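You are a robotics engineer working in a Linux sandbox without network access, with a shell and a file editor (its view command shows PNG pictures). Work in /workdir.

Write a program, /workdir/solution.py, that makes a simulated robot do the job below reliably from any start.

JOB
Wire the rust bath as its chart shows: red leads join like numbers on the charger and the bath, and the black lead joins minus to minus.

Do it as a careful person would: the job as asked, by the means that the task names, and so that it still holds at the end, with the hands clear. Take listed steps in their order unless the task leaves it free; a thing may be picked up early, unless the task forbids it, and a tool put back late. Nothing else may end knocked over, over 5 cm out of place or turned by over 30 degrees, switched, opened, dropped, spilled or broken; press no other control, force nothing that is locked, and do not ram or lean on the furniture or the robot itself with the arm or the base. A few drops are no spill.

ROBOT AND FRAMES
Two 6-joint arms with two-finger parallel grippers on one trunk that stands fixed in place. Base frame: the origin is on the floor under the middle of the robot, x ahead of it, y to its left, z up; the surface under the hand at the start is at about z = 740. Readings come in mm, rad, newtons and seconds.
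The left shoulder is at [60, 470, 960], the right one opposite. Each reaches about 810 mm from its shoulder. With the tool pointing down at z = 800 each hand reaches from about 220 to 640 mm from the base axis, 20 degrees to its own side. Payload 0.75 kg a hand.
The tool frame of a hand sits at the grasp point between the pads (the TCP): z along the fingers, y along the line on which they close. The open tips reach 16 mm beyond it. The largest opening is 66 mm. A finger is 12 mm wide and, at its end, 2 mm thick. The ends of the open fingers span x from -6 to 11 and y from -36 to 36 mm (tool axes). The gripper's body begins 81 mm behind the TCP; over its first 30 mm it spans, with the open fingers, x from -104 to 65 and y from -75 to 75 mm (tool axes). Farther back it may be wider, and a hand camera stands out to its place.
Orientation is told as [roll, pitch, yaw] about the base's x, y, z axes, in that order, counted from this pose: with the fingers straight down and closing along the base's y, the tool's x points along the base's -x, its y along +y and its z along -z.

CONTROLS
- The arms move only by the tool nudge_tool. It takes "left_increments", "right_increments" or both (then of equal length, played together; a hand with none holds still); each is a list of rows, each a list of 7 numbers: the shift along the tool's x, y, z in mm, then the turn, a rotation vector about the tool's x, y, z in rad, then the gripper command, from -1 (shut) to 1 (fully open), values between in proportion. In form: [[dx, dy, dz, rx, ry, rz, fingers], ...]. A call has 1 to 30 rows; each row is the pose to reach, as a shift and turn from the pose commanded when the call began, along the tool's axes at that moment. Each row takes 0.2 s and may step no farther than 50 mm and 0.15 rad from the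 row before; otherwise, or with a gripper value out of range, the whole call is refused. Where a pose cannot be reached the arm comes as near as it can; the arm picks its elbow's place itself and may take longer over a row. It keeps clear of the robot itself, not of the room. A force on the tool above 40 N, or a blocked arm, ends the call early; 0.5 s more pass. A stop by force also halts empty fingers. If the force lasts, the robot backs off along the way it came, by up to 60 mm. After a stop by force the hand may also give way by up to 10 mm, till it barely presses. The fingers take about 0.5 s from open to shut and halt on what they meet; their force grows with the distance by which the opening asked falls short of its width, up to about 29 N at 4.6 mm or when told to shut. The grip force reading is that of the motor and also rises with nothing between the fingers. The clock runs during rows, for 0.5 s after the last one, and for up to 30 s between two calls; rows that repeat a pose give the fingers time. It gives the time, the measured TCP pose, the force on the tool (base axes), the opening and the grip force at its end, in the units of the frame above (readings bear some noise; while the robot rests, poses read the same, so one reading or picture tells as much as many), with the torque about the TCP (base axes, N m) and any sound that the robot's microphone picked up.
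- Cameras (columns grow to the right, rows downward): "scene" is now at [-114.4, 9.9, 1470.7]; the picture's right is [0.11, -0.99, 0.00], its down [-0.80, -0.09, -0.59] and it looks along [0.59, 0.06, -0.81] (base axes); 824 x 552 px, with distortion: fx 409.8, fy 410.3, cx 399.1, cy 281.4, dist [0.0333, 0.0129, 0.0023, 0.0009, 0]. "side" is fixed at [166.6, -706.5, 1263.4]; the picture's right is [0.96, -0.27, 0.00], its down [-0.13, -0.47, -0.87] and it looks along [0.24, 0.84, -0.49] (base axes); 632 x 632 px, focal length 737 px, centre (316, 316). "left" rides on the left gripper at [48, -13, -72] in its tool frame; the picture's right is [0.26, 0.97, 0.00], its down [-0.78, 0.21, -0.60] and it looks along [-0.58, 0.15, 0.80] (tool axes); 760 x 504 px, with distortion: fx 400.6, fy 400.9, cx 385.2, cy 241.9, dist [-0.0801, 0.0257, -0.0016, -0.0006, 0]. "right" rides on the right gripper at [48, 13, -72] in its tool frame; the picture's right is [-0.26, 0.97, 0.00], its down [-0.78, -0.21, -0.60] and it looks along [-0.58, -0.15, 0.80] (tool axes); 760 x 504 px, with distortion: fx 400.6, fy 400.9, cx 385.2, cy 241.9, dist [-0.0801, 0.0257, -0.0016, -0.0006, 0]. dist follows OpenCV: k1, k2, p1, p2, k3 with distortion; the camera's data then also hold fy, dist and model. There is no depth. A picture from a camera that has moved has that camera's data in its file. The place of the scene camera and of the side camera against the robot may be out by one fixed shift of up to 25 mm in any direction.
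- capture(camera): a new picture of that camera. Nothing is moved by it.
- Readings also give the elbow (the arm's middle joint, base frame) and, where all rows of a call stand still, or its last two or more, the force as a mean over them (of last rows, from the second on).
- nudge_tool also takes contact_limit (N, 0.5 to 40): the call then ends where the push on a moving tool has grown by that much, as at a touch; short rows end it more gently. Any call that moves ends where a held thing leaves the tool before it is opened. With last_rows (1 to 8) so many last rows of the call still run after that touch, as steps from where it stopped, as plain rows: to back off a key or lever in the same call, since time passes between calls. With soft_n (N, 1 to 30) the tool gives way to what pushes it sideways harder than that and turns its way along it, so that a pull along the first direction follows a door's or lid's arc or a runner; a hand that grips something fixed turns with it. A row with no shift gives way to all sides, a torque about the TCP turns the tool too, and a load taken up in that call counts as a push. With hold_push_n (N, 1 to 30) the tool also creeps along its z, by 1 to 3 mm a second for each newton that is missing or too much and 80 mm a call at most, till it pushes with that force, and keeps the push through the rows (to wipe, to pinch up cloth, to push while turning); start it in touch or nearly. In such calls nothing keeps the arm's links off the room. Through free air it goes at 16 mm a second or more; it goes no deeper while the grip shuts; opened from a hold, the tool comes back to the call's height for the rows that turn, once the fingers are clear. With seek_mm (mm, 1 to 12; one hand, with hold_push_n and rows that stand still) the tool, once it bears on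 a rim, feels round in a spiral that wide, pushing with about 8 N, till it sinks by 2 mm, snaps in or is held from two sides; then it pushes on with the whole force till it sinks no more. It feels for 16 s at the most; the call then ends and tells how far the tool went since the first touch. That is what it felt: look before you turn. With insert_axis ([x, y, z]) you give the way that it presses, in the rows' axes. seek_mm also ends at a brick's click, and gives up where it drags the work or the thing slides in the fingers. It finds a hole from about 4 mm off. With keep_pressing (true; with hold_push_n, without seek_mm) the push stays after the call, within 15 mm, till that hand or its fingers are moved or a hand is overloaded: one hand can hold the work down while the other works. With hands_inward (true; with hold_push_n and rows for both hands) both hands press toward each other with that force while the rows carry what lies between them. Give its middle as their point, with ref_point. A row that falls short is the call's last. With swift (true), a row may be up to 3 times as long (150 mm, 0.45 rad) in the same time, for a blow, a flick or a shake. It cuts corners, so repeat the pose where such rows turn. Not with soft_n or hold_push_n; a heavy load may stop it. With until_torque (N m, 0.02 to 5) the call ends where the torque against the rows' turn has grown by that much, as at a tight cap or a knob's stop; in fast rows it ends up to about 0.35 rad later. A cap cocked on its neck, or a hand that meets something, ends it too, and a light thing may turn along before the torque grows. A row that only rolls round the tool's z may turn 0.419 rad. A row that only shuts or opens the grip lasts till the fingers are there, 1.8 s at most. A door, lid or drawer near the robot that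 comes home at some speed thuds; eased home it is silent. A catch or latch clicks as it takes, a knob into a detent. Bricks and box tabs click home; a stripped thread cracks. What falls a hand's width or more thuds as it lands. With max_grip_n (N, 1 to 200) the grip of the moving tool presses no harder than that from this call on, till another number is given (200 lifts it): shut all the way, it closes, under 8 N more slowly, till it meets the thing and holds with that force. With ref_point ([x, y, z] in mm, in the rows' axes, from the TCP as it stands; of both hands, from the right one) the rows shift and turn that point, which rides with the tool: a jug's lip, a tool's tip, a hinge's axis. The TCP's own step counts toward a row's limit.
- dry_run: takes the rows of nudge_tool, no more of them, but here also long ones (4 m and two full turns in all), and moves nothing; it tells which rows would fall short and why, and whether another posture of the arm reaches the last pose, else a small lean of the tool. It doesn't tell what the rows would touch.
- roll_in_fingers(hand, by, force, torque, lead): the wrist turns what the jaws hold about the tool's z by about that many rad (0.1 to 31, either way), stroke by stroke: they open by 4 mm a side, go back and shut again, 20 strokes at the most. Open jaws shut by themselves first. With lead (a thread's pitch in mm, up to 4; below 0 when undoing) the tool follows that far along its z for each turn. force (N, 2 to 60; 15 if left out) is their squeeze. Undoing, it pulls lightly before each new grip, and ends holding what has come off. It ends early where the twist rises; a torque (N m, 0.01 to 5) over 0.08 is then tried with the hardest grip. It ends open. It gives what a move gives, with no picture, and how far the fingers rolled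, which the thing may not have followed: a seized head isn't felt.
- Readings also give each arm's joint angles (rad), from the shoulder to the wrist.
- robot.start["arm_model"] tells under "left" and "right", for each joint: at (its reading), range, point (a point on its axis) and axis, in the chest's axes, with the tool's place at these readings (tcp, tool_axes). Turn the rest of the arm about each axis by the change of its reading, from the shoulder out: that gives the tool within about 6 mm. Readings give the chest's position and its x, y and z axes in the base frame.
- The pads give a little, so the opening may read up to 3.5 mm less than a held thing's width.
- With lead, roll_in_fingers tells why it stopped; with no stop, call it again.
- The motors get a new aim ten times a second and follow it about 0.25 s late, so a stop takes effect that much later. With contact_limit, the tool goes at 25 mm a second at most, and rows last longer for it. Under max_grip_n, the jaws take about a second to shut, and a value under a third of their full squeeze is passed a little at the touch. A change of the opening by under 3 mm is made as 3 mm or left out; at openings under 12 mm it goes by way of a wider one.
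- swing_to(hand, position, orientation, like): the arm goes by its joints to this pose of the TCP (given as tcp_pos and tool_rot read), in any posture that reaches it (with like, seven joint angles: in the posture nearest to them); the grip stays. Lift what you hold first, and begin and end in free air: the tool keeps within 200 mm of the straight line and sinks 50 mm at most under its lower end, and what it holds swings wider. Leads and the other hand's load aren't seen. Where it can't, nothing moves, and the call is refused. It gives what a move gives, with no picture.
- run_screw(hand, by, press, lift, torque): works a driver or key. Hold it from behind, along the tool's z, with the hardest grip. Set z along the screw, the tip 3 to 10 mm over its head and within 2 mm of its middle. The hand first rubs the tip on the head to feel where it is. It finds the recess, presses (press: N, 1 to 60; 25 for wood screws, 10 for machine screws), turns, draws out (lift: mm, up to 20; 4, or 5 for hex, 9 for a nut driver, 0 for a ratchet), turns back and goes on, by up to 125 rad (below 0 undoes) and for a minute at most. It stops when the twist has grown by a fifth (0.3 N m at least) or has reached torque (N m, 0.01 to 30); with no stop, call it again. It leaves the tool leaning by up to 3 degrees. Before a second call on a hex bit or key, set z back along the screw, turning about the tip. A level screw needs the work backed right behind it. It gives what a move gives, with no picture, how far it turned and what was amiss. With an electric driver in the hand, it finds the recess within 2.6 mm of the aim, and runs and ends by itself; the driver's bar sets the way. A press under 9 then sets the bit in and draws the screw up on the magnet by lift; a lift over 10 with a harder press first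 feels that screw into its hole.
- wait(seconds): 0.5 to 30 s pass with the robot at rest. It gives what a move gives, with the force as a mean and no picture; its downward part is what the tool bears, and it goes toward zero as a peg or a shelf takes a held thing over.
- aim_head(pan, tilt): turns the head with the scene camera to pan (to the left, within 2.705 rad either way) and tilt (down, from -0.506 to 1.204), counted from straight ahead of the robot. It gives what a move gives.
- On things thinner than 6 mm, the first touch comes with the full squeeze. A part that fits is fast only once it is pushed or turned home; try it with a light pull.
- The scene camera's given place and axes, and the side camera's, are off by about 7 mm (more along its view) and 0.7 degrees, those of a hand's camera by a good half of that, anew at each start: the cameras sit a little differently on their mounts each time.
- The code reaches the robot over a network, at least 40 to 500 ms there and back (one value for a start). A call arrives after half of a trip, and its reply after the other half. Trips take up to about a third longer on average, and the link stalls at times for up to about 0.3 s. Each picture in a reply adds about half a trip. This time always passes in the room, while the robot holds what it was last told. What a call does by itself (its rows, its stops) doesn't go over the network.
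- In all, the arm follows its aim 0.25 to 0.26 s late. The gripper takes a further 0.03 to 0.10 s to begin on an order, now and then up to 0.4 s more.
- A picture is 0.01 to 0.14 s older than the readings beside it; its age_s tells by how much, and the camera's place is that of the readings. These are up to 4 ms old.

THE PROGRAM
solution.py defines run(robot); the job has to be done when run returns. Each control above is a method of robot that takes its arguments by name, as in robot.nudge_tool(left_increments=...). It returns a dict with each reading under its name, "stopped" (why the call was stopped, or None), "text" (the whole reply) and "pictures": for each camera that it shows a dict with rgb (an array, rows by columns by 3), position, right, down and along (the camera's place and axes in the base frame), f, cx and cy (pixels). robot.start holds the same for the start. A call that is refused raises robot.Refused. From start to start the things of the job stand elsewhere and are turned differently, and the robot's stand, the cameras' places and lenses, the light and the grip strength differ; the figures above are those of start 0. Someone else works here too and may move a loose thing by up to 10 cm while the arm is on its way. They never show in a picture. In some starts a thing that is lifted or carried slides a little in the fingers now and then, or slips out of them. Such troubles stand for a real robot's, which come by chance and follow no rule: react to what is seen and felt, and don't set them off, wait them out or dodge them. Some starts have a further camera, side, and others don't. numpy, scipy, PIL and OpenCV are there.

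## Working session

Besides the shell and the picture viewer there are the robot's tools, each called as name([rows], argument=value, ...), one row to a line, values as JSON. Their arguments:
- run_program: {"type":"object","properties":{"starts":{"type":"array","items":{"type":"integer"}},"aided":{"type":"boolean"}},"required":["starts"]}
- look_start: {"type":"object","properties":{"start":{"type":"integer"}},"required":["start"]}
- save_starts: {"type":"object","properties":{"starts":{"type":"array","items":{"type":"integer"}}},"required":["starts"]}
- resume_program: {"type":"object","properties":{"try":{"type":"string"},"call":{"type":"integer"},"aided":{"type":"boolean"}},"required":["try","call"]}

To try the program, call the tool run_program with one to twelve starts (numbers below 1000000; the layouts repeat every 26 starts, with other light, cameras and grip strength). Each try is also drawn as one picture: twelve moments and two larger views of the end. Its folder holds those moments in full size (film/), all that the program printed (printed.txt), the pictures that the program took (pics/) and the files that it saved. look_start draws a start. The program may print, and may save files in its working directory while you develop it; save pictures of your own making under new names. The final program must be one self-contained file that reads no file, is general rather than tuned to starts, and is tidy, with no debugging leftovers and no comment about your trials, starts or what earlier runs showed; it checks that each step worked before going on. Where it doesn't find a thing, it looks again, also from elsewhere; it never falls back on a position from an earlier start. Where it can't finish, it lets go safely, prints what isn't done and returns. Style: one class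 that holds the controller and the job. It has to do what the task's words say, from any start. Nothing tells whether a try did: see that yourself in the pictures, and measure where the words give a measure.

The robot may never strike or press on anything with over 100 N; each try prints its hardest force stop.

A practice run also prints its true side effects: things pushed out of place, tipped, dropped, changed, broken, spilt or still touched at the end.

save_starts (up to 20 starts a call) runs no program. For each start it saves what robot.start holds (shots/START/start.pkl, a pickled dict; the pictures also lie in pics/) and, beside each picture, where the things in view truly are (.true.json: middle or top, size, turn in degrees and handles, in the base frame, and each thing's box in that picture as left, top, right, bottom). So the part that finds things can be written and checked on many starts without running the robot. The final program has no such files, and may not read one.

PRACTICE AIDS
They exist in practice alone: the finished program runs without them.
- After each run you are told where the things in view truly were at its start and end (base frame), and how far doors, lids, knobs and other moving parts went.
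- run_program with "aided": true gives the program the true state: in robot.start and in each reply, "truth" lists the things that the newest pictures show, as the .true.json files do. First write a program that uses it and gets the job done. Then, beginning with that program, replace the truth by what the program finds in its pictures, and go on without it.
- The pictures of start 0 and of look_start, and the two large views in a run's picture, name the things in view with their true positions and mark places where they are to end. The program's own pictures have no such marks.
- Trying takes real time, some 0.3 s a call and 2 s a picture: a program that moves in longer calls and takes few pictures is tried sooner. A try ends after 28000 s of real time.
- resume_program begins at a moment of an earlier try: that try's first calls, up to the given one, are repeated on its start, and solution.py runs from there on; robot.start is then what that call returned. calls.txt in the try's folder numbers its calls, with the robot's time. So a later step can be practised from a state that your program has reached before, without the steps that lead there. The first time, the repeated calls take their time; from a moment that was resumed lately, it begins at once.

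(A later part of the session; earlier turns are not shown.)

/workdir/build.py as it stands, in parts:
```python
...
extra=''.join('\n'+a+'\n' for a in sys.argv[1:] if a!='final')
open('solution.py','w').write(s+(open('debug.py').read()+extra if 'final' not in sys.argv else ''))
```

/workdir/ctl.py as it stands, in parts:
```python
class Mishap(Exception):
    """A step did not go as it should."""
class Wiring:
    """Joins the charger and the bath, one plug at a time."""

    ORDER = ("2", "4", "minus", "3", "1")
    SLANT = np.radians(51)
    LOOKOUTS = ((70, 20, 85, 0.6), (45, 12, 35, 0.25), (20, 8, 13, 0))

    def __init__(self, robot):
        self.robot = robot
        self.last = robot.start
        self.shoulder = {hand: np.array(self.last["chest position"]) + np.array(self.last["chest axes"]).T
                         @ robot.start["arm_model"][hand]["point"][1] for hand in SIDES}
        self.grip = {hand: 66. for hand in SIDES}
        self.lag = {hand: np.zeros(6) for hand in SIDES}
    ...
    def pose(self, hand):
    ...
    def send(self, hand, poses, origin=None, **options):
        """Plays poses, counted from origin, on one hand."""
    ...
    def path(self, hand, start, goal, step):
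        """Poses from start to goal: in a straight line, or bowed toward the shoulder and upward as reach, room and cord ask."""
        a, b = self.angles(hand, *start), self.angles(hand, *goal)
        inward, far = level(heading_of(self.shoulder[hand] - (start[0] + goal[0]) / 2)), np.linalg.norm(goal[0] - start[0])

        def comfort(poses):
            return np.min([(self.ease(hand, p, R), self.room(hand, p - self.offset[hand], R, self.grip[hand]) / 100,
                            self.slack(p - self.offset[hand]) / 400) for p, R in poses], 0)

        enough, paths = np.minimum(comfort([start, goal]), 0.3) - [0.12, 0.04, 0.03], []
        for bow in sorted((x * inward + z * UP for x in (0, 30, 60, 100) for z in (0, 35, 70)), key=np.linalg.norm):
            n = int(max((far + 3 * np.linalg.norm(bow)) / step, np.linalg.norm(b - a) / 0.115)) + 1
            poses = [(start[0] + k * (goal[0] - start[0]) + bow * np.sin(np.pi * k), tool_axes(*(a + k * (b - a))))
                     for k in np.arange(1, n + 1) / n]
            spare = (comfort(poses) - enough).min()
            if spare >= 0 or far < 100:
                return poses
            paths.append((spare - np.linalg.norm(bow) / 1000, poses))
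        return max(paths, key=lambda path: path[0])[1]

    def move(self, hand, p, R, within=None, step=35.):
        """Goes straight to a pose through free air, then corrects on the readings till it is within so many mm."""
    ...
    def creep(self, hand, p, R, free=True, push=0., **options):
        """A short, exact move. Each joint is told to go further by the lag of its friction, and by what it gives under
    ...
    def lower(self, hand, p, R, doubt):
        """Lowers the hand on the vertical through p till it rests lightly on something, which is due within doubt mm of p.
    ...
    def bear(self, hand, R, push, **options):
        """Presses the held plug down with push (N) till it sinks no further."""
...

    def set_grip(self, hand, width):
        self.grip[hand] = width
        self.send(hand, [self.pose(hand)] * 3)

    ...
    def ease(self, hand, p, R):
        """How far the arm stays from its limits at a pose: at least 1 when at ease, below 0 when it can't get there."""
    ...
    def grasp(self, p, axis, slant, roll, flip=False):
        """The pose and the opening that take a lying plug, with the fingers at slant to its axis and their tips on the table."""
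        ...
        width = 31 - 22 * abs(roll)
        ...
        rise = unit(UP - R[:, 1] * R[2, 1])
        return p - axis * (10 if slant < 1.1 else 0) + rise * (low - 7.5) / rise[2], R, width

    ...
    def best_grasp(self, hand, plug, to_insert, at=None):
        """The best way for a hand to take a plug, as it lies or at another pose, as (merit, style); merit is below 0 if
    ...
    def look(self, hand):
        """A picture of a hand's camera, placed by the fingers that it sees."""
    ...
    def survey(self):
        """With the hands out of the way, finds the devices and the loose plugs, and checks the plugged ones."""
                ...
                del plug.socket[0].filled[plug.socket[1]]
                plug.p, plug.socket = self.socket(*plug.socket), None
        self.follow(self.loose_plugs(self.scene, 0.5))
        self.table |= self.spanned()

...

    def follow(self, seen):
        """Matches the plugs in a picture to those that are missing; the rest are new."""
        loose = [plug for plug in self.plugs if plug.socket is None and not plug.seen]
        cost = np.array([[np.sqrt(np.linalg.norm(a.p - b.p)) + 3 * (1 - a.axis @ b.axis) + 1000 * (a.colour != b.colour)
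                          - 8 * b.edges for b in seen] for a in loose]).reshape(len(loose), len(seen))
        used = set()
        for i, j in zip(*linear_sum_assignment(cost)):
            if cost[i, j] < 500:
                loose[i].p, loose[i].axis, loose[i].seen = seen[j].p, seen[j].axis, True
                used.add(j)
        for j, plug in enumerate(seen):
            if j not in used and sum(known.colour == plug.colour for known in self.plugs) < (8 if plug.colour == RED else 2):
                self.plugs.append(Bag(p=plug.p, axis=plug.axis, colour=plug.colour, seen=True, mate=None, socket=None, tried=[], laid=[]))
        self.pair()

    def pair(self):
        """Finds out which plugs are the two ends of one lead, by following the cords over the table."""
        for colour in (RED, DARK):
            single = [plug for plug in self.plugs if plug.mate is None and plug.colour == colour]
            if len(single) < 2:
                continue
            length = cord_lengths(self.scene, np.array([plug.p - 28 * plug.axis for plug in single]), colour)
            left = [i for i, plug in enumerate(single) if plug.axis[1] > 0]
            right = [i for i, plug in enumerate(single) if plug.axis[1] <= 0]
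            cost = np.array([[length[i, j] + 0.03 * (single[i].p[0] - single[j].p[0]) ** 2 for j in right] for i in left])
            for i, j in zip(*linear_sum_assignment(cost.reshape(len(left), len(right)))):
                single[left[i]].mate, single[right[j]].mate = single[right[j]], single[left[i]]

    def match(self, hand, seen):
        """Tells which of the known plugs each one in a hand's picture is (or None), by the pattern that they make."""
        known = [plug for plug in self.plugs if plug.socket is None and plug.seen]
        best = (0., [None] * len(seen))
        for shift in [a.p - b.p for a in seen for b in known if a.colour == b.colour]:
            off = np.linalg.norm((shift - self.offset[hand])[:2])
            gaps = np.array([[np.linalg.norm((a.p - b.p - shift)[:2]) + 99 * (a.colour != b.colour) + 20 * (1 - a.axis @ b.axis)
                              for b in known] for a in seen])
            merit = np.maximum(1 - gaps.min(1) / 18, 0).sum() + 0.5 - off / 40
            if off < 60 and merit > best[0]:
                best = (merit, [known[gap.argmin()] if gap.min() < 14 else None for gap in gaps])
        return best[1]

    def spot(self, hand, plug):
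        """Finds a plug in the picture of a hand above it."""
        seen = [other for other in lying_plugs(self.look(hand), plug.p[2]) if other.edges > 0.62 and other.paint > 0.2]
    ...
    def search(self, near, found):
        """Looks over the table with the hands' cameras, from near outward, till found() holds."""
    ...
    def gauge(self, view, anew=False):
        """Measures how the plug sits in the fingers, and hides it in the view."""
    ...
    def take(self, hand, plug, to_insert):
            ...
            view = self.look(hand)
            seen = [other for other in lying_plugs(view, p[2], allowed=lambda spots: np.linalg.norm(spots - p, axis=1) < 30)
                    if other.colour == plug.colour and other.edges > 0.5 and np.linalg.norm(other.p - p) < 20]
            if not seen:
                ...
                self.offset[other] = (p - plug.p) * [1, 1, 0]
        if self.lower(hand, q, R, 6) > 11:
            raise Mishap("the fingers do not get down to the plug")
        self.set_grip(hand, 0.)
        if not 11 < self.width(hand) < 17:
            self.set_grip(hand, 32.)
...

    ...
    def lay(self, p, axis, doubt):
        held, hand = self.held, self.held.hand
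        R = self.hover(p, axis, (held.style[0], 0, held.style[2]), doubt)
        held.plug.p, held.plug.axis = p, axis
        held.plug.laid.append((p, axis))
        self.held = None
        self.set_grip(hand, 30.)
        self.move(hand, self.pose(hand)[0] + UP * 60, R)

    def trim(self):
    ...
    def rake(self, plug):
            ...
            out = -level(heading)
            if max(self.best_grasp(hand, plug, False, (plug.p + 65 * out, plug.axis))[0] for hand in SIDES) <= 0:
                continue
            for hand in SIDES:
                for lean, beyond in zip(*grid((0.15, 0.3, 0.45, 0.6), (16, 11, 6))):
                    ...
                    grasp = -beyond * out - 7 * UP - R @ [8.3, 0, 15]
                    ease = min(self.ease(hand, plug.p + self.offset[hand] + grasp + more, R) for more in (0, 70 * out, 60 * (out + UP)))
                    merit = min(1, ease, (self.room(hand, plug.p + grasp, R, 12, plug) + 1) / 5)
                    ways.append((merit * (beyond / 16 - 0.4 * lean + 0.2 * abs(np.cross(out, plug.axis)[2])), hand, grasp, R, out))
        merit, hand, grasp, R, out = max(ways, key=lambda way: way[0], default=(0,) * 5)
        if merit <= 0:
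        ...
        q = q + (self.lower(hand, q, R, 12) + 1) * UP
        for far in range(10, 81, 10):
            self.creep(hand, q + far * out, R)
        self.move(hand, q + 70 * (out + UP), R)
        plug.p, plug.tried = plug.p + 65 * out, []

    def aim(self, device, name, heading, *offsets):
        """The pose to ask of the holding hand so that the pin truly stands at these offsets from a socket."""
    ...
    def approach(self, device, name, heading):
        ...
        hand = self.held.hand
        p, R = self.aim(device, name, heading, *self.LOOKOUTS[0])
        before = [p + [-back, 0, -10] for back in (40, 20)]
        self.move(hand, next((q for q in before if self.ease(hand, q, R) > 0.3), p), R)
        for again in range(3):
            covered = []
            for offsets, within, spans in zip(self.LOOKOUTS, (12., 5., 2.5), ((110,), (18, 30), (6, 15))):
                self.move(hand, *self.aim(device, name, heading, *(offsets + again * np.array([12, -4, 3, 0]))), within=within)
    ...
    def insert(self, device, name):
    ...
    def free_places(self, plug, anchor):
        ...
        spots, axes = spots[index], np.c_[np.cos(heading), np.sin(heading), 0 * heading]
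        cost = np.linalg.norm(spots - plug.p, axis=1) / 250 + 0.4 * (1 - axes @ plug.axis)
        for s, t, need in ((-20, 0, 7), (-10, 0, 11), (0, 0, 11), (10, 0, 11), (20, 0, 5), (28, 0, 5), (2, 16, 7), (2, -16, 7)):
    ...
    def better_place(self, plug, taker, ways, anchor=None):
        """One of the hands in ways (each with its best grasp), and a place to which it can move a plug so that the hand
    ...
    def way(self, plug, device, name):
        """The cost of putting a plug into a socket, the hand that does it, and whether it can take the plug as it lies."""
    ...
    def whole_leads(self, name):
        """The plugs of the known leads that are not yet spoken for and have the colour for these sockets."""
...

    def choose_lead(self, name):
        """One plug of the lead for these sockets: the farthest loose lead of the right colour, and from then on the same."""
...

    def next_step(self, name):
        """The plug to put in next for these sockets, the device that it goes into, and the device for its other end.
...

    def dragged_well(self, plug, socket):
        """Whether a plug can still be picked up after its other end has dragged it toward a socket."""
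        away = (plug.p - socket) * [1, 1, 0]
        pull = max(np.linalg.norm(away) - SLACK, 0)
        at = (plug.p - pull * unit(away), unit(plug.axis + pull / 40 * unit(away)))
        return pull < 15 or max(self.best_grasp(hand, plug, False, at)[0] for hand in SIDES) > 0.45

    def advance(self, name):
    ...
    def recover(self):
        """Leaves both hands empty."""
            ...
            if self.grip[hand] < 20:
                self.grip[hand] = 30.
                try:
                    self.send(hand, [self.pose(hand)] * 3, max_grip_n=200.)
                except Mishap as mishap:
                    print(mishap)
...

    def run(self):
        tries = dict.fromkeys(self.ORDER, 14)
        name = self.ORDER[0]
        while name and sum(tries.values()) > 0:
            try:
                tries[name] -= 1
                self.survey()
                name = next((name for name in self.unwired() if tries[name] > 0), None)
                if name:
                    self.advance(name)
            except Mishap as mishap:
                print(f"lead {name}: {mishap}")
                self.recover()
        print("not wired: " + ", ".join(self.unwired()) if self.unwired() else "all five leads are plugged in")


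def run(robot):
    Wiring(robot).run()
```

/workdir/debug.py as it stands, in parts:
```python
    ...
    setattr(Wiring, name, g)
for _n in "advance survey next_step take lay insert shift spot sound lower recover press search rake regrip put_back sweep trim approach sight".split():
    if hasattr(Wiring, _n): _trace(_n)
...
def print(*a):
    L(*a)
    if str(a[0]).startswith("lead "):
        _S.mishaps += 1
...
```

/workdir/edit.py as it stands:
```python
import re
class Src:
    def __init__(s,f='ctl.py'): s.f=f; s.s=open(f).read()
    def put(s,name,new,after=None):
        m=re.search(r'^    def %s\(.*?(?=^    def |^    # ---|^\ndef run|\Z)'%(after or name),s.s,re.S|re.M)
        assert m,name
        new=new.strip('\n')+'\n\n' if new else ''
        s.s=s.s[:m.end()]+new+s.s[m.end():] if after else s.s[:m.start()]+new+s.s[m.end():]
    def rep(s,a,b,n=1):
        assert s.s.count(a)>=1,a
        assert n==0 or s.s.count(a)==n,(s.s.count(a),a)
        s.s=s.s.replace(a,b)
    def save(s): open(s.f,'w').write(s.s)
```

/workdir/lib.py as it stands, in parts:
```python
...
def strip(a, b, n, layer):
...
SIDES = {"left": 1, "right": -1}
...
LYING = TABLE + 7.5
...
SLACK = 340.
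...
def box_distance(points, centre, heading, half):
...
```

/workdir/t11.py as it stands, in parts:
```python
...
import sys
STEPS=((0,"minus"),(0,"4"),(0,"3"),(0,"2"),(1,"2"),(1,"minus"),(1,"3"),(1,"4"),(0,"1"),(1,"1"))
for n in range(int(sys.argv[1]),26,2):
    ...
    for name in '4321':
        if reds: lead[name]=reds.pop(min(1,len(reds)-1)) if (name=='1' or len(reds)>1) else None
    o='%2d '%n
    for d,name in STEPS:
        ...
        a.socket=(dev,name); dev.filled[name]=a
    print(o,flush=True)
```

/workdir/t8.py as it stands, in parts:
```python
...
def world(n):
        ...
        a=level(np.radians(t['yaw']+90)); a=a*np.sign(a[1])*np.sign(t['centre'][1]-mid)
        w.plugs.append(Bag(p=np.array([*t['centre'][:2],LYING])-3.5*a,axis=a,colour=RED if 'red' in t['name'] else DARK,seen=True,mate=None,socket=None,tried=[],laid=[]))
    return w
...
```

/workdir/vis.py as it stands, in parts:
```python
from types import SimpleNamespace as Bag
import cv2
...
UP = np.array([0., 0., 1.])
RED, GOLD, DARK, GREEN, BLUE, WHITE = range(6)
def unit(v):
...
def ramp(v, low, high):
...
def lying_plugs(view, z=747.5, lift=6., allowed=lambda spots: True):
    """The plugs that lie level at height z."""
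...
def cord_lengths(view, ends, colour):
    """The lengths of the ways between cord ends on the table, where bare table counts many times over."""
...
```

```bash
cd /workdir; cat > ed2.py <<'E'
from edit import Src
s=Src('ctl.py')
s.rep('''    ORDER = ("2", "4", "minus", "3", "1")
''','''    CHARGER_ORDER = ("minus", "4", "3", "2", "1")
    BATH_ORDER = ("1", "2", "minus", "3", "4")
''')
s.rep('''"""Joins the charger and the bath, one plug at a time."""''','''"""Joins the charger and the bath, one plug at a time, in an order that keeps the cords off the empty sockets."""''')
s.rep("LOOKOUTS = ((70, 20, 85, 0.6), (45, 12, 35, 0.25), (20, 8, 13, 0))","LOOKOUTS = np.array([(70, 20, 85, 0.6), (45, 12, 35, 0.25), (20, 8, 13, 0)])")
s.rep('''for z in (0, 35, 70)), key''','''for z in (0, 35, 70, 110)), key''')
s.rep('''if spare >= 0 or far < 100:''','''if spare >= 0 or (far < 100 and np.linalg.norm(b - a) < 0.5):''')
s.put('set_grip','''
    def set_grip(self, hand, width, force=200.):
        self.grip[hand] = width
        self.send(hand, [self.pose(hand)] * 3, max_grip_n=force)
''')
s.rep("p - axis * (10 if slant < 1.1 else 0)","p - axis * (10 if slant < 1.1 else 2)")
s.put('follow','''
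    def follow(self, seen):
        """Matches the plugs in a picture to those that are missing, which stay about where they were unless their lead was
        handled; the rest are new."""
        loose = [plug for plug in self.plugs if plug.socket is None and not plug.seen]
        cost = np.array([[(np.sqrt(np.linalg.norm(a.p - b.p)) + 3 * (1 - a.axis @ b.axis)) * (0.4 if a.stirred else 1)
                          + 1000 * (a.colour != b.colour) - 8 * b.edges - 6 * (a.stirred or not a.missed) for b in seen]
                         for a in loose]).reshape(len(loose), len(seen))
        new = set(range(len(seen)))
        for i, j in zip(*linear_sum_assignment(np.minimum(cost, 0))):
            if cost[i, j] < 0:
                loose[i].p, loose[i].axis, loose[i].seen, loose[i].stirred = seen[j].p, seen[j].axis, True, False
                new.remove(j)
        for plug in loose:
            plug.missed = not plug.seen
        for plug in (seen[j] for j in new):
            if sum(known.colour == plug.colour for known in self.plugs if known.mate) < (8 if plug.colour == RED else 2):
                self.plugs.append(Bag(p=plug.p, axis=plug.axis, colour=plug.colour, seen=True, missed=False, stirred=False,
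                                      mate=None, socket=None, tried=[], laid=[]))
        self.pair()
        if sum(plug.mate is not None for plug in self.plugs) == 10:
            self.plugs = [plug for plug in self.plugs if plug.mate]
''')
s.put('pair','''
    def pair(self):
        """Finds out which plugs are the two ends of one lead, which lies stretched across the table, by following the cords."""
        for colour in (RED, DARK):
            single = [plug for plug in self.plugs if plug.mate is None and plug.colour == colour and plug.seen]
            left = [i for i, plug in enumerate(single) if plug.axis[1] > 0]
            right = [i for i, plug in enumerate(single) if plug.axis[1] <= 0]
            if not left or not right:
                continue
            length = cord_lengths(self.scene, np.array([plug.p - 28 * plug.axis for plug in single]), colour)
            spans = np.array([[single[i].p - single[j].p for j in right] for i in left])
            fits = (np.abs(spans[..., 0]) < 200) & (380 < spans[..., 1]) & (spans[..., 1] < 590)
            for i, j in zip(*linear_sum_assignment(length[left][:, right] + 0.03 * spans[..., 0] ** 2 + 1e6 * ~fits)):
                if fits[i, j]:
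                    single[left[i]].mate, single[right[j]].mate = single[right[j]], single[left[i]]
''')
s.put('match','''
    def match(self, hand, seen):
        """Tells which of the known plugs each one in a hand's picture is (or None), by the pattern that they make."""
        known = [plug for plug in self.plugs if plug.socket is None and plug.seen]
        trust = np.array([plug.edges * ramp(np.linalg.norm((plug.p - self.pose(hand)[0])[:2]), 240, 120) for plug in seen])
        best = (0., [None] * len(seen))
        for shift in [a.p - b.p for a in seen for b in known if a.colour == b.colour]:
            off = np.linalg.norm((shift - self.offset[hand])[:2])
            gaps = np.array([[np.linalg.norm((a.p - b.p - shift)[:2]) + 99 * (a.colour != b.colour) + 20 * (1 - a.axis @ b.axis)
                              for b in known] for a in seen])
            merit = trust @ np.maximum(1 - gaps.min(1) / 18, 0) + 0.8 - off / 40
            if off < 60 and merit > best[0]:
                best = (merit, [known[gap.argmin()] if gap.min() < 14 else None for gap in gaps])
        return best[1]
''')
s.rep('''            seen = [other for other in lying_plugs(view, p[2], allowed=lambda spots: np.linalg.norm(spots - p, axis=1) < 30)
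                    if other.colour == plug.colour and other.edges > 0.5 and np.linalg.norm(other.p - p) < 20]''',
'''            seen = [other for other in lying_plugs(view, p[2], allowed=lambda spots: np.linalg.norm(spots - p, axis=1) < 30)
                    if other.colour == plug.colour and other.edges > 0.4 and np.linalg.norm(other.p - p) < 18]''')
s.rep('''        if self.lower(hand, q, R, 6) > 11:
            raise Mishap("the fingers do not get down to the plug")
        self.set_grip(hand, 0.)
''','''        plug.stirred = plug.mate.stirred = True
        if self.lower(hand, q, R, 6) > 11:
            raise Mishap("the fingers do not get down to the plug")
        self.creep(hand, *self.pose(hand), free=False)
        self.set_grip(hand, 0.)
''')
s.put('hover','''
    def hover(self, p, axis, style, height):
        """Brings the held plug so high over a spot of the table. Returns the pose in which it would lie there."""
        hand = self.held.hand
        q, R, _ = self.grasp(p + self.offset[hand], axis, *style)
        here = self.pose(hand)[0]
        if here[2] > q[2] + 120:
            self.move(hand, np.r_[q[:2] - 30 * unit(q[:2] - self.shoulder[hand][:2]), min(here[2], 930)], R)
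        self.move(hand, q + UP * 70 - 20 * axis, R)
        self.move(hand, q + UP * height, R, within=4.)
        return q, R
''')
s.rep('''        R = self.hover(p, axis, (held.style[0], 0, held.style[2]), doubt)
''','''        q, R = self.hover(p, axis, (held.style[0], 0, held.style[2]), doubt + 13)
        self.lower(hand, q, R, doubt)
''')
s.put('trim','''
    def misfit(self):
        """By how much the held plug's slant (rad) and its place along its own axis (mm) differ from those for plugging."""
        return np.arctan2(self.held.axis[0], self.held.axis[2]) - self.SLANT, self.held.p @ self.held.axis - 10.5

    def sits_well(self):
        return np.all(np.abs(self.misfit()) < (0.14, 4))

    def trim(self):
        """Brings the held plug into its place for plugging. Pressed flat on the table in a light grip, it turns between the
        pads till the fingertips meet the table; taken anew a little higher, it turns further."""
        held, hand = self.held, self.held.hand
        for _ in range(3):
            if self.sits_well():
                return
            held.style = (self.SLANT, 0, False)
            _, p, axis = self.better_place(held.plug, None, {hand: (1, held.style)})
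            held.plug.laid.append((p, axis))
            _, R = self.hover(p, axis, held.style, 28)
            for again in range(3):
                if again:
                    slant, along = self.misfit()
                    R = self.grasp(p, axis, self.SLANT - np.clip(slant, -0.04 * again, 0.04 * again), 0)[1]
                    self.set_grip(hand, 20.)
                    self.move(hand, self.pose(hand)[0] + along * axis + min(1.5 + 15 * abs(slant), 5) * UP, R, within=1.5)
                    held.p = held.p - along * held.axis
                    self.set_grip(hand, 0., 5.)
                self.bear(hand, R, 5., max_grip_n=5.)
                self.creep(hand, *self.pose(hand), free=False)
                held.axis = unit(held.axis + 2 * R.T @ axis)
                self.gauge(self.look(hand), anew=True)
                if self.sits_well():
                    break
            self.set_grip(hand, 0.)
            self.move(hand, self.pose(hand)[0] + UP * 70, R, step=25.)
            self.gauge(self.look(hand), anew=True)
        if not self.sits_well():
            raise Mishap("the plug does not take its slant")
''')
s.rep('''            if max(self.best_grasp(hand, plug, False, (plug.p + 65 * out, plug.axis))[0] for hand in SIDES) <= 0:
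                continue
''','''            gain, far = max((min(0.5, max(self.best_grasp(hand, plug, False, (plug.p + far * out, plug.axis))[0] for hand in SIDES)) - far / 400, far)
                            for far in (20, 35, 50, 70))
            if gain <= 0:
                continue
''')
s.rep("for more in (0, 70 * out, 60 * (out + UP)))","for more in (0, far * out, 60 * (out + UP)))")
s.rep("ways.append((merit * (beyond / 16 - 0.4 * lean + 0.2 * abs(np.cross(out, plug.axis)[2])), hand, grasp, R, out))",
      "ways.append((merit * (gain + beyond / 16 - 0.4 * lean + 0.2 * abs(np.cross(out, plug.axis)[2])), hand, grasp, R, out, far + beyond - 7))")
s.rep("merit, hand, grasp, R, out = max(ways, key=lambda way: way[0], default=(0,) * 5)","merit, hand, grasp, R, out, far = max(ways, key=lambda way: way[0], default=(0,) * 6)")
s.rep('''        for far in range(10, 81, 10):
            self.creep(hand, q + far * out, R)
        self.move(hand, q + 70 * (out + UP), R)
        plug.p, plug.tried = plug.p + 65 * out, []
''','''        plug.stirred = True
        for part in np.linspace(0, far, int(far / 12) + 2)[1:]:
            self.creep(hand, q + part * out, R)
        self.move(hand, q + far * out + 70 * UP, R)
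        plug.p, plug.tried = plug.p + (far - 7) * out, []
''')
s.rep('''        p, R = self.aim(device, name, heading, *self.LOOKOUTS[0])
        before = [p + [-back, 0, -10] for back in (40, 20)]
''','''        lookouts = self.LOOKOUTS.copy()
        while lookouts[0, 0] < 170 and self.ease(hand, *self.aim(device, name, heading, *lookouts[0])) < 0.4:
            lookouts[0] += (12, 0, -2, -0.02)
        p, R = self.aim(device, name, heading, *lookouts[0])
        before = [p + [-back, 0, -10] for back in (40, 20)]
''')
s.rep("zip(self.LOOKOUTS, (12., 5., 2.5)","zip(lookouts, (12., 5., 2.5)")
s.rep("0.4 * (1 - axes @ plug.axis)","0.7 * (1 - axes @ plug.axis)")
s.put('next_step','')
s.put('choose_lead','''
    def choose_plug(self, device, name):
        """The plug for a socket. Like-named sockets get the farthest loose lead of their colour, and each its nearer end."""
        if name not in self.leads:
            if not self.whole_leads(name):
                self.search(np.array([200, self.devices[0].p[1] + 130, LYING]), lambda: self.whole_leads(name))
            self.leads[name] = max(self.whole_leads(name), key=lambda plug: plug.p[0] + plug.mate.p[0])
        ends = [plug for plug in (self.leads[name], self.leads[name].mate) if plug.socket is None]
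        return max(ends, key=lambda plug: plug.p[1] if device is self.devices[0] else -plug.p[1])
''')
s.put('dragged_well','''
    def dragged_well(self, plug, socket):
        """Whether a plug stays clear of the devices when its other end drags it toward a socket."""
        away = (plug.p - socket) * [1, 1, 0]
        pull = np.linalg.norm(away) - SLACK
        return pull < 25 or all(box_distance(plug.p - pull * unit(away), device.p, device.heading, [*device.half, 200]) > 27 for device in self.devices)
''')
s.put('advance','''
    def advance(self, device, name):
        """Takes the next step toward filling a socket: plugs its plug in, or lays one end of its lead ready."""
        plug = self.choose_plug(device, name)
        if not plug.seen:
            plug.stirred = True
            self.search(plug.p, lambda: plug.seen)
        mate, socket = plug.mate, self.socket(device, name)
        _, hand, ready = self.way(plug, device, name)
        if not ready:
            self.shift(plug, hand)
        elif mate.seen and len(mate.tried + mate.laid) < 2 and not self.dragged_well(mate, socket):
            self.shift(mate, self.way(mate, self.devices[device is self.devices[0]], name)[1], socket)
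        else:
            self.take(hand, plug, True)
            self.trim()
            self.insert(device, name)
''')
s.rep('''                self.grip[hand] = 30.
                try:
                    self.send(hand, [self.pose(hand)] * 3, max_grip_n=200.)
''','''                try:
                    self.set_grip(hand, 30.)
''')
s.put('unwired','''
    def empty_sockets(self):
        return [(device, name) for device, names in zip(self.devices, (self.CHARGER_ORDER, self.BATH_ORDER)) for name in names
                if name not in device.filled]
''')
s.put('run','''
    def run(self):
        steps = Counter()
        while steps["mishaps"] < 40:
            try:
                self.survey()
                due = [(device, name) for device, name in self.empty_sockets() if steps[device.name, name] < 10]
                if not due:
                    break
                device, name = due[0]
                steps[device.name, name] += 1
                self.advance(device, name)
            except Mishap as mishap:
                print(f"mishap: {mishap}")
                steps["mishaps"] += 1
                self.recover()
        empty = ", ".join(f"{name} of the {device.name}" for device, name in self.empty_sockets())
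        print(f"not wired: {empty}" if empty else "all five leads are plugged in")
''')
s.rep('''                plug.p, plug.socket = self.socket(*plug.socket), None
''','''                plug.p, plug.socket, plug.stirred = self.socket(*plug.socket), None, True
''')
s.save()
v=Src('vis.py'); v.rep("from types import","from collections import Counter\nfrom types import"); v.save()
d=Src('debug.py'); d.rep('startswith("lead ")','startswith("mishap: ")'); d.rep('"advance survey next_step take','"advance survey choose_plug take'); d.save()
t=Src('t8.py'); t.rep("seen=True,mate=None","seen=True,missed=False,stirred=False,mate=None"); t.save()
E
python3 ed2.py && tail -32 ctl.py && python3 build.py
python3 - <<'E'
s=open('t11.py').read()
s=s.replace('(0,"2"),(1,"2"),(1,"minus"),(1,"3"),(1,"4"),(0,"1"),(1,"1"))','(0,"2"),(0,"1"),(1,"1"),(1,"2"),(1,"minus"),(1,"3"),(1,"4"))').replace("if reds: lead[name]=reds.pop(min(1,len(reds)-1)) if (name=='1' or len(reds)>1) else None","if reds: lead[name]=reds.pop(0)")
s=s.replace("    print(o,flush","    b=lead['4'].mate; o+=' gap %d span %s'%(box_distance(b.p,w.devices[1].p,w.devices[1].heading,[84,122,200]),sp)\n    print(o,flush").replace("    o='%2d '%n","    o='%2d '%n; sp=(Lf[0].p-Rt[0].p)[:2].round()")
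open('t11.py','w').write(s)
E
python3 t11.py 0 > a0.txt & python3 t11.py 1 > a1.txt; wait; sort -n a0.txt a1.txt
```

```text
        for hand in SIDES:
            if self.grip[hand] < 20:
                try:
                    self.set_grip(hand, 30.)
                except Mishap as mishap:
                    print(mishap)

    def empty_sockets(self):
        return [(device, name) for device, names in zip(self.devices, (self.CHARGER_ORDER, self.BATH_ORDER)) for name in names
                if name not in device.filled]

    def run(self):
        steps = Counter()
        while steps["mishaps"] < 40:
            try:
                self.survey()
                due = [(device, name) for device, name in self.empty_sockets() if steps[device.name, name] < 10]
                if not due:
                    break
                device, name = due[0]
                steps[device.name, name] += 1
                self.advance(device, name)
            except Mishap as mishap:
                print(f"mishap: {mishap}")
                steps["mishaps"] += 1
                self.recover()
        empty = ", ".join(f"{name} of the {device.name}" for device, name in self.empty_sockets())
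        print(f"not wired: {empty}" if empty else "all five leads are plugged in")


def run(robot):
    Wiring(robot).run()
 0 |cmL 9  9s |c4L 9  8t |c3L 9  5t |c2L 9  6t |c1L 9  3t |b1R 8  8t|b2R 9  6t|bmR 9  6t|b3R 9 -1t|b4R 9 -1t gap 24 span [ 21. 530.]
 1 |cmL 9  7t |c4L 9  1tD|c3L 9  5t |c2L 9  9s |c1L 9  9s |b1L 9  6t|b2L 9  3t|bmR 8  4t|b3R 9 -1t|b4R 9 -1t gap 12 span [  3. 531.]
 2 |cmL 6  7t |c4L 9  4tD|c3L 9  8t |c2L 9  9s |c1L 9  8t |b1R 9  4t|b2R 9  1t|bmR 9  6t|b3R 9 -1t|b4R 9 -1t gap 14 span [ 10. 531.]
 3 |cmL 9  7t |c4L 9  0tD|c3L 9  4t |c2L 9  9s |c1L 8  9s |b1L 9  6t|b2L 9  1t|bmR 9  6t|b3R 9 -1t|b4R 9 -1t gap 18 span [  0. 531.]
 4 |cmL 9  7t |c4L 9  4tD|c3L 9  9s |c2L 9  8t |c1L 9  9s |b1L 9  4t|b2L 9  2t|bmR 9  4t|b3R 9 -1t|b4R 9 -1t gap 2 span [-13. 531.]
 5 |cmL 9  7t |c4L 9  2tD|c3L 9  4t |c2L 9  9s |c1L 8  9s |b1R 5  8t|b2R 9  3t|bmR 9  6t|b3R 9 -1t|b4R 9 -1t gap 18 span [  0. 531.]
 6 |cmL 9  7t |c4L 9  4t |c3L 9  9s |c2L 9  8s |c1L 9  4t |b1R 6  8t|b2R 9  8t|bmR 9  8t|b3R 9  6t|b4R 9  0t gap 46 span [ 18. 531.]
 7 |cmL 9  7s |c4L 9  1t |c3L 9  4t |c2L 9  9s |c1L 9  9s |b1L 8  6t|b2L 9  3t|bmR 9  8t|b3R 9  3t|b4R 9 -1t gap 32 span [ 30. 531.]
 8 |cmL 9  6t |c4L 9  0tD|c3L 9  4t |c2L 9  9s |c1L 9  8s |b1R 5  8t|b2R 9  5t|bmR 9  6t|b3R 9 -1t|b4R 9 -1t gap 22 span [ -0. 531.]
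 9 |cmL 9  7t |c4L 9  1t |c3L 9  4t |c2L 9  9s |c1L 9  9s |b1R 1  8t|b2R 8  7t|bmR 9  8t|b3R 9  2t|b4R 9 -1t gap 38 span [  0. 531.]
10 |cmL 9  7s |c4L 9  4t |c3L 9  6t |c2L 9  9s |c1L 9  4t |b1R 9  7t|b2R 9  4t|bmR 9  6t|b3R 9 -1t|b4R 9 -1t gap 22 span [  0. 531.]
11 |cmL 9  7t |c4L 9  1t |c3L 9  4t |c2L 9  7t |c1L 9  9s |b1L 7  1t|b2R 9  5t|bmR 9  8t|b3R 9 -1t|b4R 9 -1t gap 38 span [ 10. 531.]
12 |cmL 9  7t |c4L 9  4tD|c3L 9  6t |c2L 9  9s |c1L 9  4t |b1R 9  8t|b2R 9  8t|bmR 9  8t|b3R 9  3t|b4R 9 -1t gap 19 span [-41. 529.]
13 |cmL 9  7t |c4L 9  4tD|c3L 9  5t |c2L 9  9s |c1L 9  4t |b1R 8  6t|b2R 9  4t|bmR 9  4t|b3R 9 -1t|b4R 9 -1t gap 20 span [  0. 531.]
14 |cmL 9  7t |c4L 9  2tD|c3L 9  4t |c2L 9  9s |c1L 8  3t |b1L 9  8t|b2L 9  3t|bmR 9  6t|b3R 9 -1t|b4R 9 -1t gap 13 span [-41. 530.]
15 |cmL 9  6t |c4L 9  0t |c3L 9  4t |c2L 9  8s |c1L 9  4t |b1L 8  6t|b2R 9  8t|bmR 9  8t|b3R 9  4t|b4R 9  1t gap 52 span [ 59. 527.]
16 |cmL 9  7t |c4L 9  8t |c3L 9  5t |c2L 9  8s |c1L 8  9s |b1L 9  8t|b2L 9  4t|bmR 8  8t|b3R 9  2t|b4R 9 -1t gap 35 span [  3. 531.]
17 |cmL 9  7t |c4L 9  2tD|c3L 9  4t |c2L 9  9s |c1L 8  9s |b1L 2  4t|b2R 1  6t|bmR 8  8t|b3R 6  3t|b4R 9 -1t gap 5 span [-47. 528.]
18 |cmL 9  8t |c4L 9  2t |c3L 9  6t |c2L 9  9s |c1L 9  8t |b1R 5  8t|b2R 9  6t|bmR 9  8t|b3R 9  2t|b4R 9 -1t gap 45 span [  0. 531.]
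19 |cmL 9  7t |c4L 9  4tD|c3L 9  7t |c2L 9  9s |c1L 8  4t |b1L 9  5t|b2R 9  3t|bmR 9  4t|b3R 9 -1s|b4R 9 -1t gap 12 span [  0. 531.]
20 |cmL 9  9s |c4L 8  3tD|c3L 8  7tD|c2L 7  9s |c1L 7  6t |b1L 9  6t|b2L 9  3t|bmR 7  4t|b3R 9 -1t|b4R 9 -1t gap 5 span [-23. 531.]
21 |cmL 9  6t |c4L 9  1t |c3L 9  3t |c2L 8  9s |c1L 8  4t |b1L 9  6t|b2L 9  6t|bmR 9  8t|b3R 9  0t|b4R 9 -1t gap 39 span [ 34. 530.]
22 |cmL 8  7t |c4L 8  6tD|c3L 8  6t |c2L 8  9s |c1L 8  9s |b1R 9  6t|b2R 9  3t|bmR 9  4t|b3R 9 -1t|b4R 9 -1t gap 14 span [  0. 531.]
23 |cmL 9  7s |c4L 9  4t |c3L 9  6t |c2L 9  9s |c1L 9  9s |b1R 3  8t|b2R 9  6t|bmR 9  8t|b3R 9  2t|b4R 9  0t gap 49 span [  0. 531.]
24 |cmL 9  6t |c4L 9  4tD|c3L 9  6t |c2L 9  9s |c1L 9  4t |b1R 9  4t|b2R 9  4t|bmR 9  5t|b3R 9 -1t|b4R 9 -1t gap 21 span [ -3. 531.]
25 |cmL 9  7t |c4L 9  8t |c3L 8  5t |c2L 8  9s |c1L 7  9s |b1L 9  8t|b2L 9  6t|bmR 6  8t|b3R 7  4t|b4R 9 -1t gap 39 span [  9. 531.]
```

```bash
cd /workdir; cat > dr.py <<'E'
import sys,glob,re,numpy as np
np.set_printoptions(precision=0,suppress=True)
for d in sorted(glob.glob('runs/'+sys.argv[1]+'*')):
    prev=None; ev=[]; dev={}
    for l in open(d+'/log.txt'):
        t=l.strip()
        m=re.match(r'dev (charger|bath) \[(.*?)\]',t)
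        if m and l.startswith('   dev'): dev[m.group(1)]=np.array(m.group(2).split(),float)[:2]
        if t.startswith(('insert','take','lay','rake')): ev.append(t[:40])
        if t.startswith('= stands'):
            P=np.array([[float(x) for x in re.findall(r'-?\d+\.',p)] for p in re.findall(r"'plug(.*?)'",t)]).reshape(-1,2)
            if prev is not None and ev and ev[-1].startswith('insert') and len(P)==len(prev)-1 and len(P):
                _,dn,n=ev[-1].split()
                s=dev[dn]+({'1':(-16,78),'2':(-16,39),'3':(-16,0),'4':(-16,-39),'minus':(-16,-78)} if dn=='charger' else {'1':(49,85),'2':(-40,85),'3':(49,-85),'4':(-40,-85),'minus':(-25,0)})[n]
                D=np.linalg.norm(P[:,None]-prev[None],axis=2); new=P[D.min(1)>8]; old=prev[D.min(0)>8]
                print(d[9:],dn[0]+n,'old',*['%s%d'%(p,np.linalg.norm(p-s)) for p in old],'new',*['%s%d'%(p,np.linalg.norm(p-s)) for p in new])
            prev=P; ev=[]
E
python3 dr.py 025; python3 dr.py 027
```

```text
start0 b2 old [ 293. -269.]318 [ 259. -108.]238 [425. 277.]290 new [ 510. -223.]216 [415. 289.]303
start0 c2 old [385. 314.]159 new
start0 c4 old [ 279. -243.]422 [340. 280.]222 new [ 296. -213.]388
start0 b4 old [ 251. -125.]230 new
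start0 cminus old [305. 261.]261 new
start0 bminus old [ 291. -184.]216 new
start1 b2 old [356.  45.]208 [473. 412.]321 new [503. 332.]236
start3 b4 old [303. -16.]247 [ 322. -123.]203 [325. 130.]324 new [339. -25.]211 [340. 124.]310
start3 c4 old [319. -35.]299 [328. 139.]211 new [382. -30.]253
start3 cminus old [ 392. -167.]332 [418. 301.]207 new [ 406. -173.]331
start3 bminus old [ 389. -162.]204 new
start6 b2 old [ 413. -144.]160 [468. 246.]299 new [462. 256.]310
start6 c2 old [426. 282.]180 new
start6 c4 old [ 381. -298.]409 [382. 238.]235 new [ 381. -289.]401
start6 b4 old [ 383. -224.]170 new
start6 cminus old [350. 241.]287 new
start6 bminus old [ 341. -291.]308 new
start6 c3 old [ 314. -309.]484 [304. 226.]271 new [ 354. -229.]395
start7 b2 old [394. -67.]193 new
start7 c2 old [426. 387.]174 new
start7 b4 old [ 407. -137.]136 [430. 201.]337 new [418. 215.]354
start7 cminus old [ 375. -197.]374 [372. 324.]251 new [ 376. -187.]365
start7 bminus old [ 376. -187.]231 new
start7 c3 old [ 348. -197.]456 [345. 337.]231 [367. 192.]177 new [ 371. -126.]382 [343. 213.]199
start20 c2 old [377.  75.]326 [492. 416.]119 new [378.  52.]344
start20 b2 old [378.  52.]174 new
start6 c2 old [341.   1.]259 [268. 116.]285 new [277. 111.]277
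```

```bash
cd /workdir && wc -l vis.py dev.py geo.py ctl.py debug.py && cat geo.py
```

```text
  312 vis.py
  124 dev.py
   71 geo.py
  908 ctl.py
  110 debug.py
 1525 total
SIDES = {"left": 1, "right": -1}
STRAIGHT_DOWN = np.diag([-1., 1., -1.])
TABLE = 740.
LYING = TABLE + 7.5
CORD = 490.
SLACK = 340.
UPRIGHT = np.pi / 2
JOINTS = (0, 1, 3, 4, 5, 6)
PLAY = np.radians([0.16, 0.8, 0.34, 0.05, 0.2, 0.05])
STIFFNESS = 1000 * np.array([150., 230, 260, 57, 87, 10])


def tool_axes(heading, lean=0., roll=0.):
    """A tool that faces heading, with its fingers leaning that way and rolled about that direction."""
    return Rotation.from_euler("ZXY", [heading, roll, -lean]).as_matrix() @ STRAIGHT_DOWN


def level(heading):
    return np.array([np.cos(heading), np.sin(heading), 0.])


def heading_of(v):
    return np.arctan2(v[1], v[0])


def wrapped(angle):
    return (angle + np.pi) % (2 * np.pi) - np.pi


def aligning(a, b):
    """The least turn that takes the direction a to b."""
    return turn(unit(np.cross(a, b)) * np.arccos(np.clip(a @ b, -1, 1)))


def gripper_points(hand, width):
    """Points on the hull of the gripper in tool axes, and which of them lie on the fingers."""
    fingers = [(x, side * (width / 2 + 2 + 0.3 * (16 - z)), z) for side in (1, -1) for z in (15, 5, -8, -22, -36, -50, -62)
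               for x in (min(8 + 0.3 * (16 - z), 28), max(-2 - 0.39 * (16 - z), -28))]
    body = np.vstack([np.stack(grid(*part), 1) for part in (
        ((-20, 0, 20), np.linspace(-75, 75, 13), [-73]), ((-32, 32), np.linspace(-75, 75, 7), [-100]),
        ((45, 65), np.array((-10, 0, 10)) - 16 * SIDES[hand], (-73, -93)),
        ((-65, -106), (-21, 0, 21), [-105]), ([-118], (-21, 0, 21), [-133]), ((-35, 35), (-35, 0, 35), (-140, -180, -220)))])
    return np.vstack([fingers, body]), np.arange(len(fingers) + len(body)) < len(fingers)


def box_distance(points, centre, heading, half):
    d = np.abs((points - centre) @ turn(UP * heading)) - half
    return np.linalg.norm(np.maximum(d, 0), axis=-1) + np.minimum(d.max(-1), 0)


def twist_between(start, goal):
    return np.r_[goal[0] - start[0], turn_of(goal[1] @ start[1].T)]


def fit_held(view, p, axis, colour, search):
    """Fits a plug between the fingers, in tool axes: about the given pose, or after a search all round it."""
    across = np.array([0., 1, 0])
    if search:
        along, deep, pitch = grid(np.arange(-12, 13.), np.arange(-8, 9, 2.), np.arange(-.4, .41, .1))
        shifts, turns = p + along[:, None] * axis + deep[:, None] * np.cross(axis, across), turn(pitch[:, None] * across)
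        best = edge_support(view, placed(plug_outline(view.p, p, axis, colour), -p, np.eye(3)), shifts, turns, 3.).argmax()
        p, axis = shifts[best], turns[best] @ axis
    away = np.cross(axis, across)

    def pose(x):
        return p + x[0] * axis + x[1] * away + x[2] * across, turn(x[3] * across + x[4] * away) @ axis

    spread, reaches = ([4, 3, .5, .1, .02], [6, 3, 2, 2]) if search else ([.5, .2, .3, .003, .005], [3, 2])
    fit = fit_outline(view, lambda x: plug_outline(view.p, *pose(x), colour), spread, reaches)
    p, axis = pose(fit.x)
    return Bag(p=p, axis=axis, fit=fit, ends=fit.good[ENDS].mean(), score=fit.good.sum() / max(fit.shown.sum(), 30))
```

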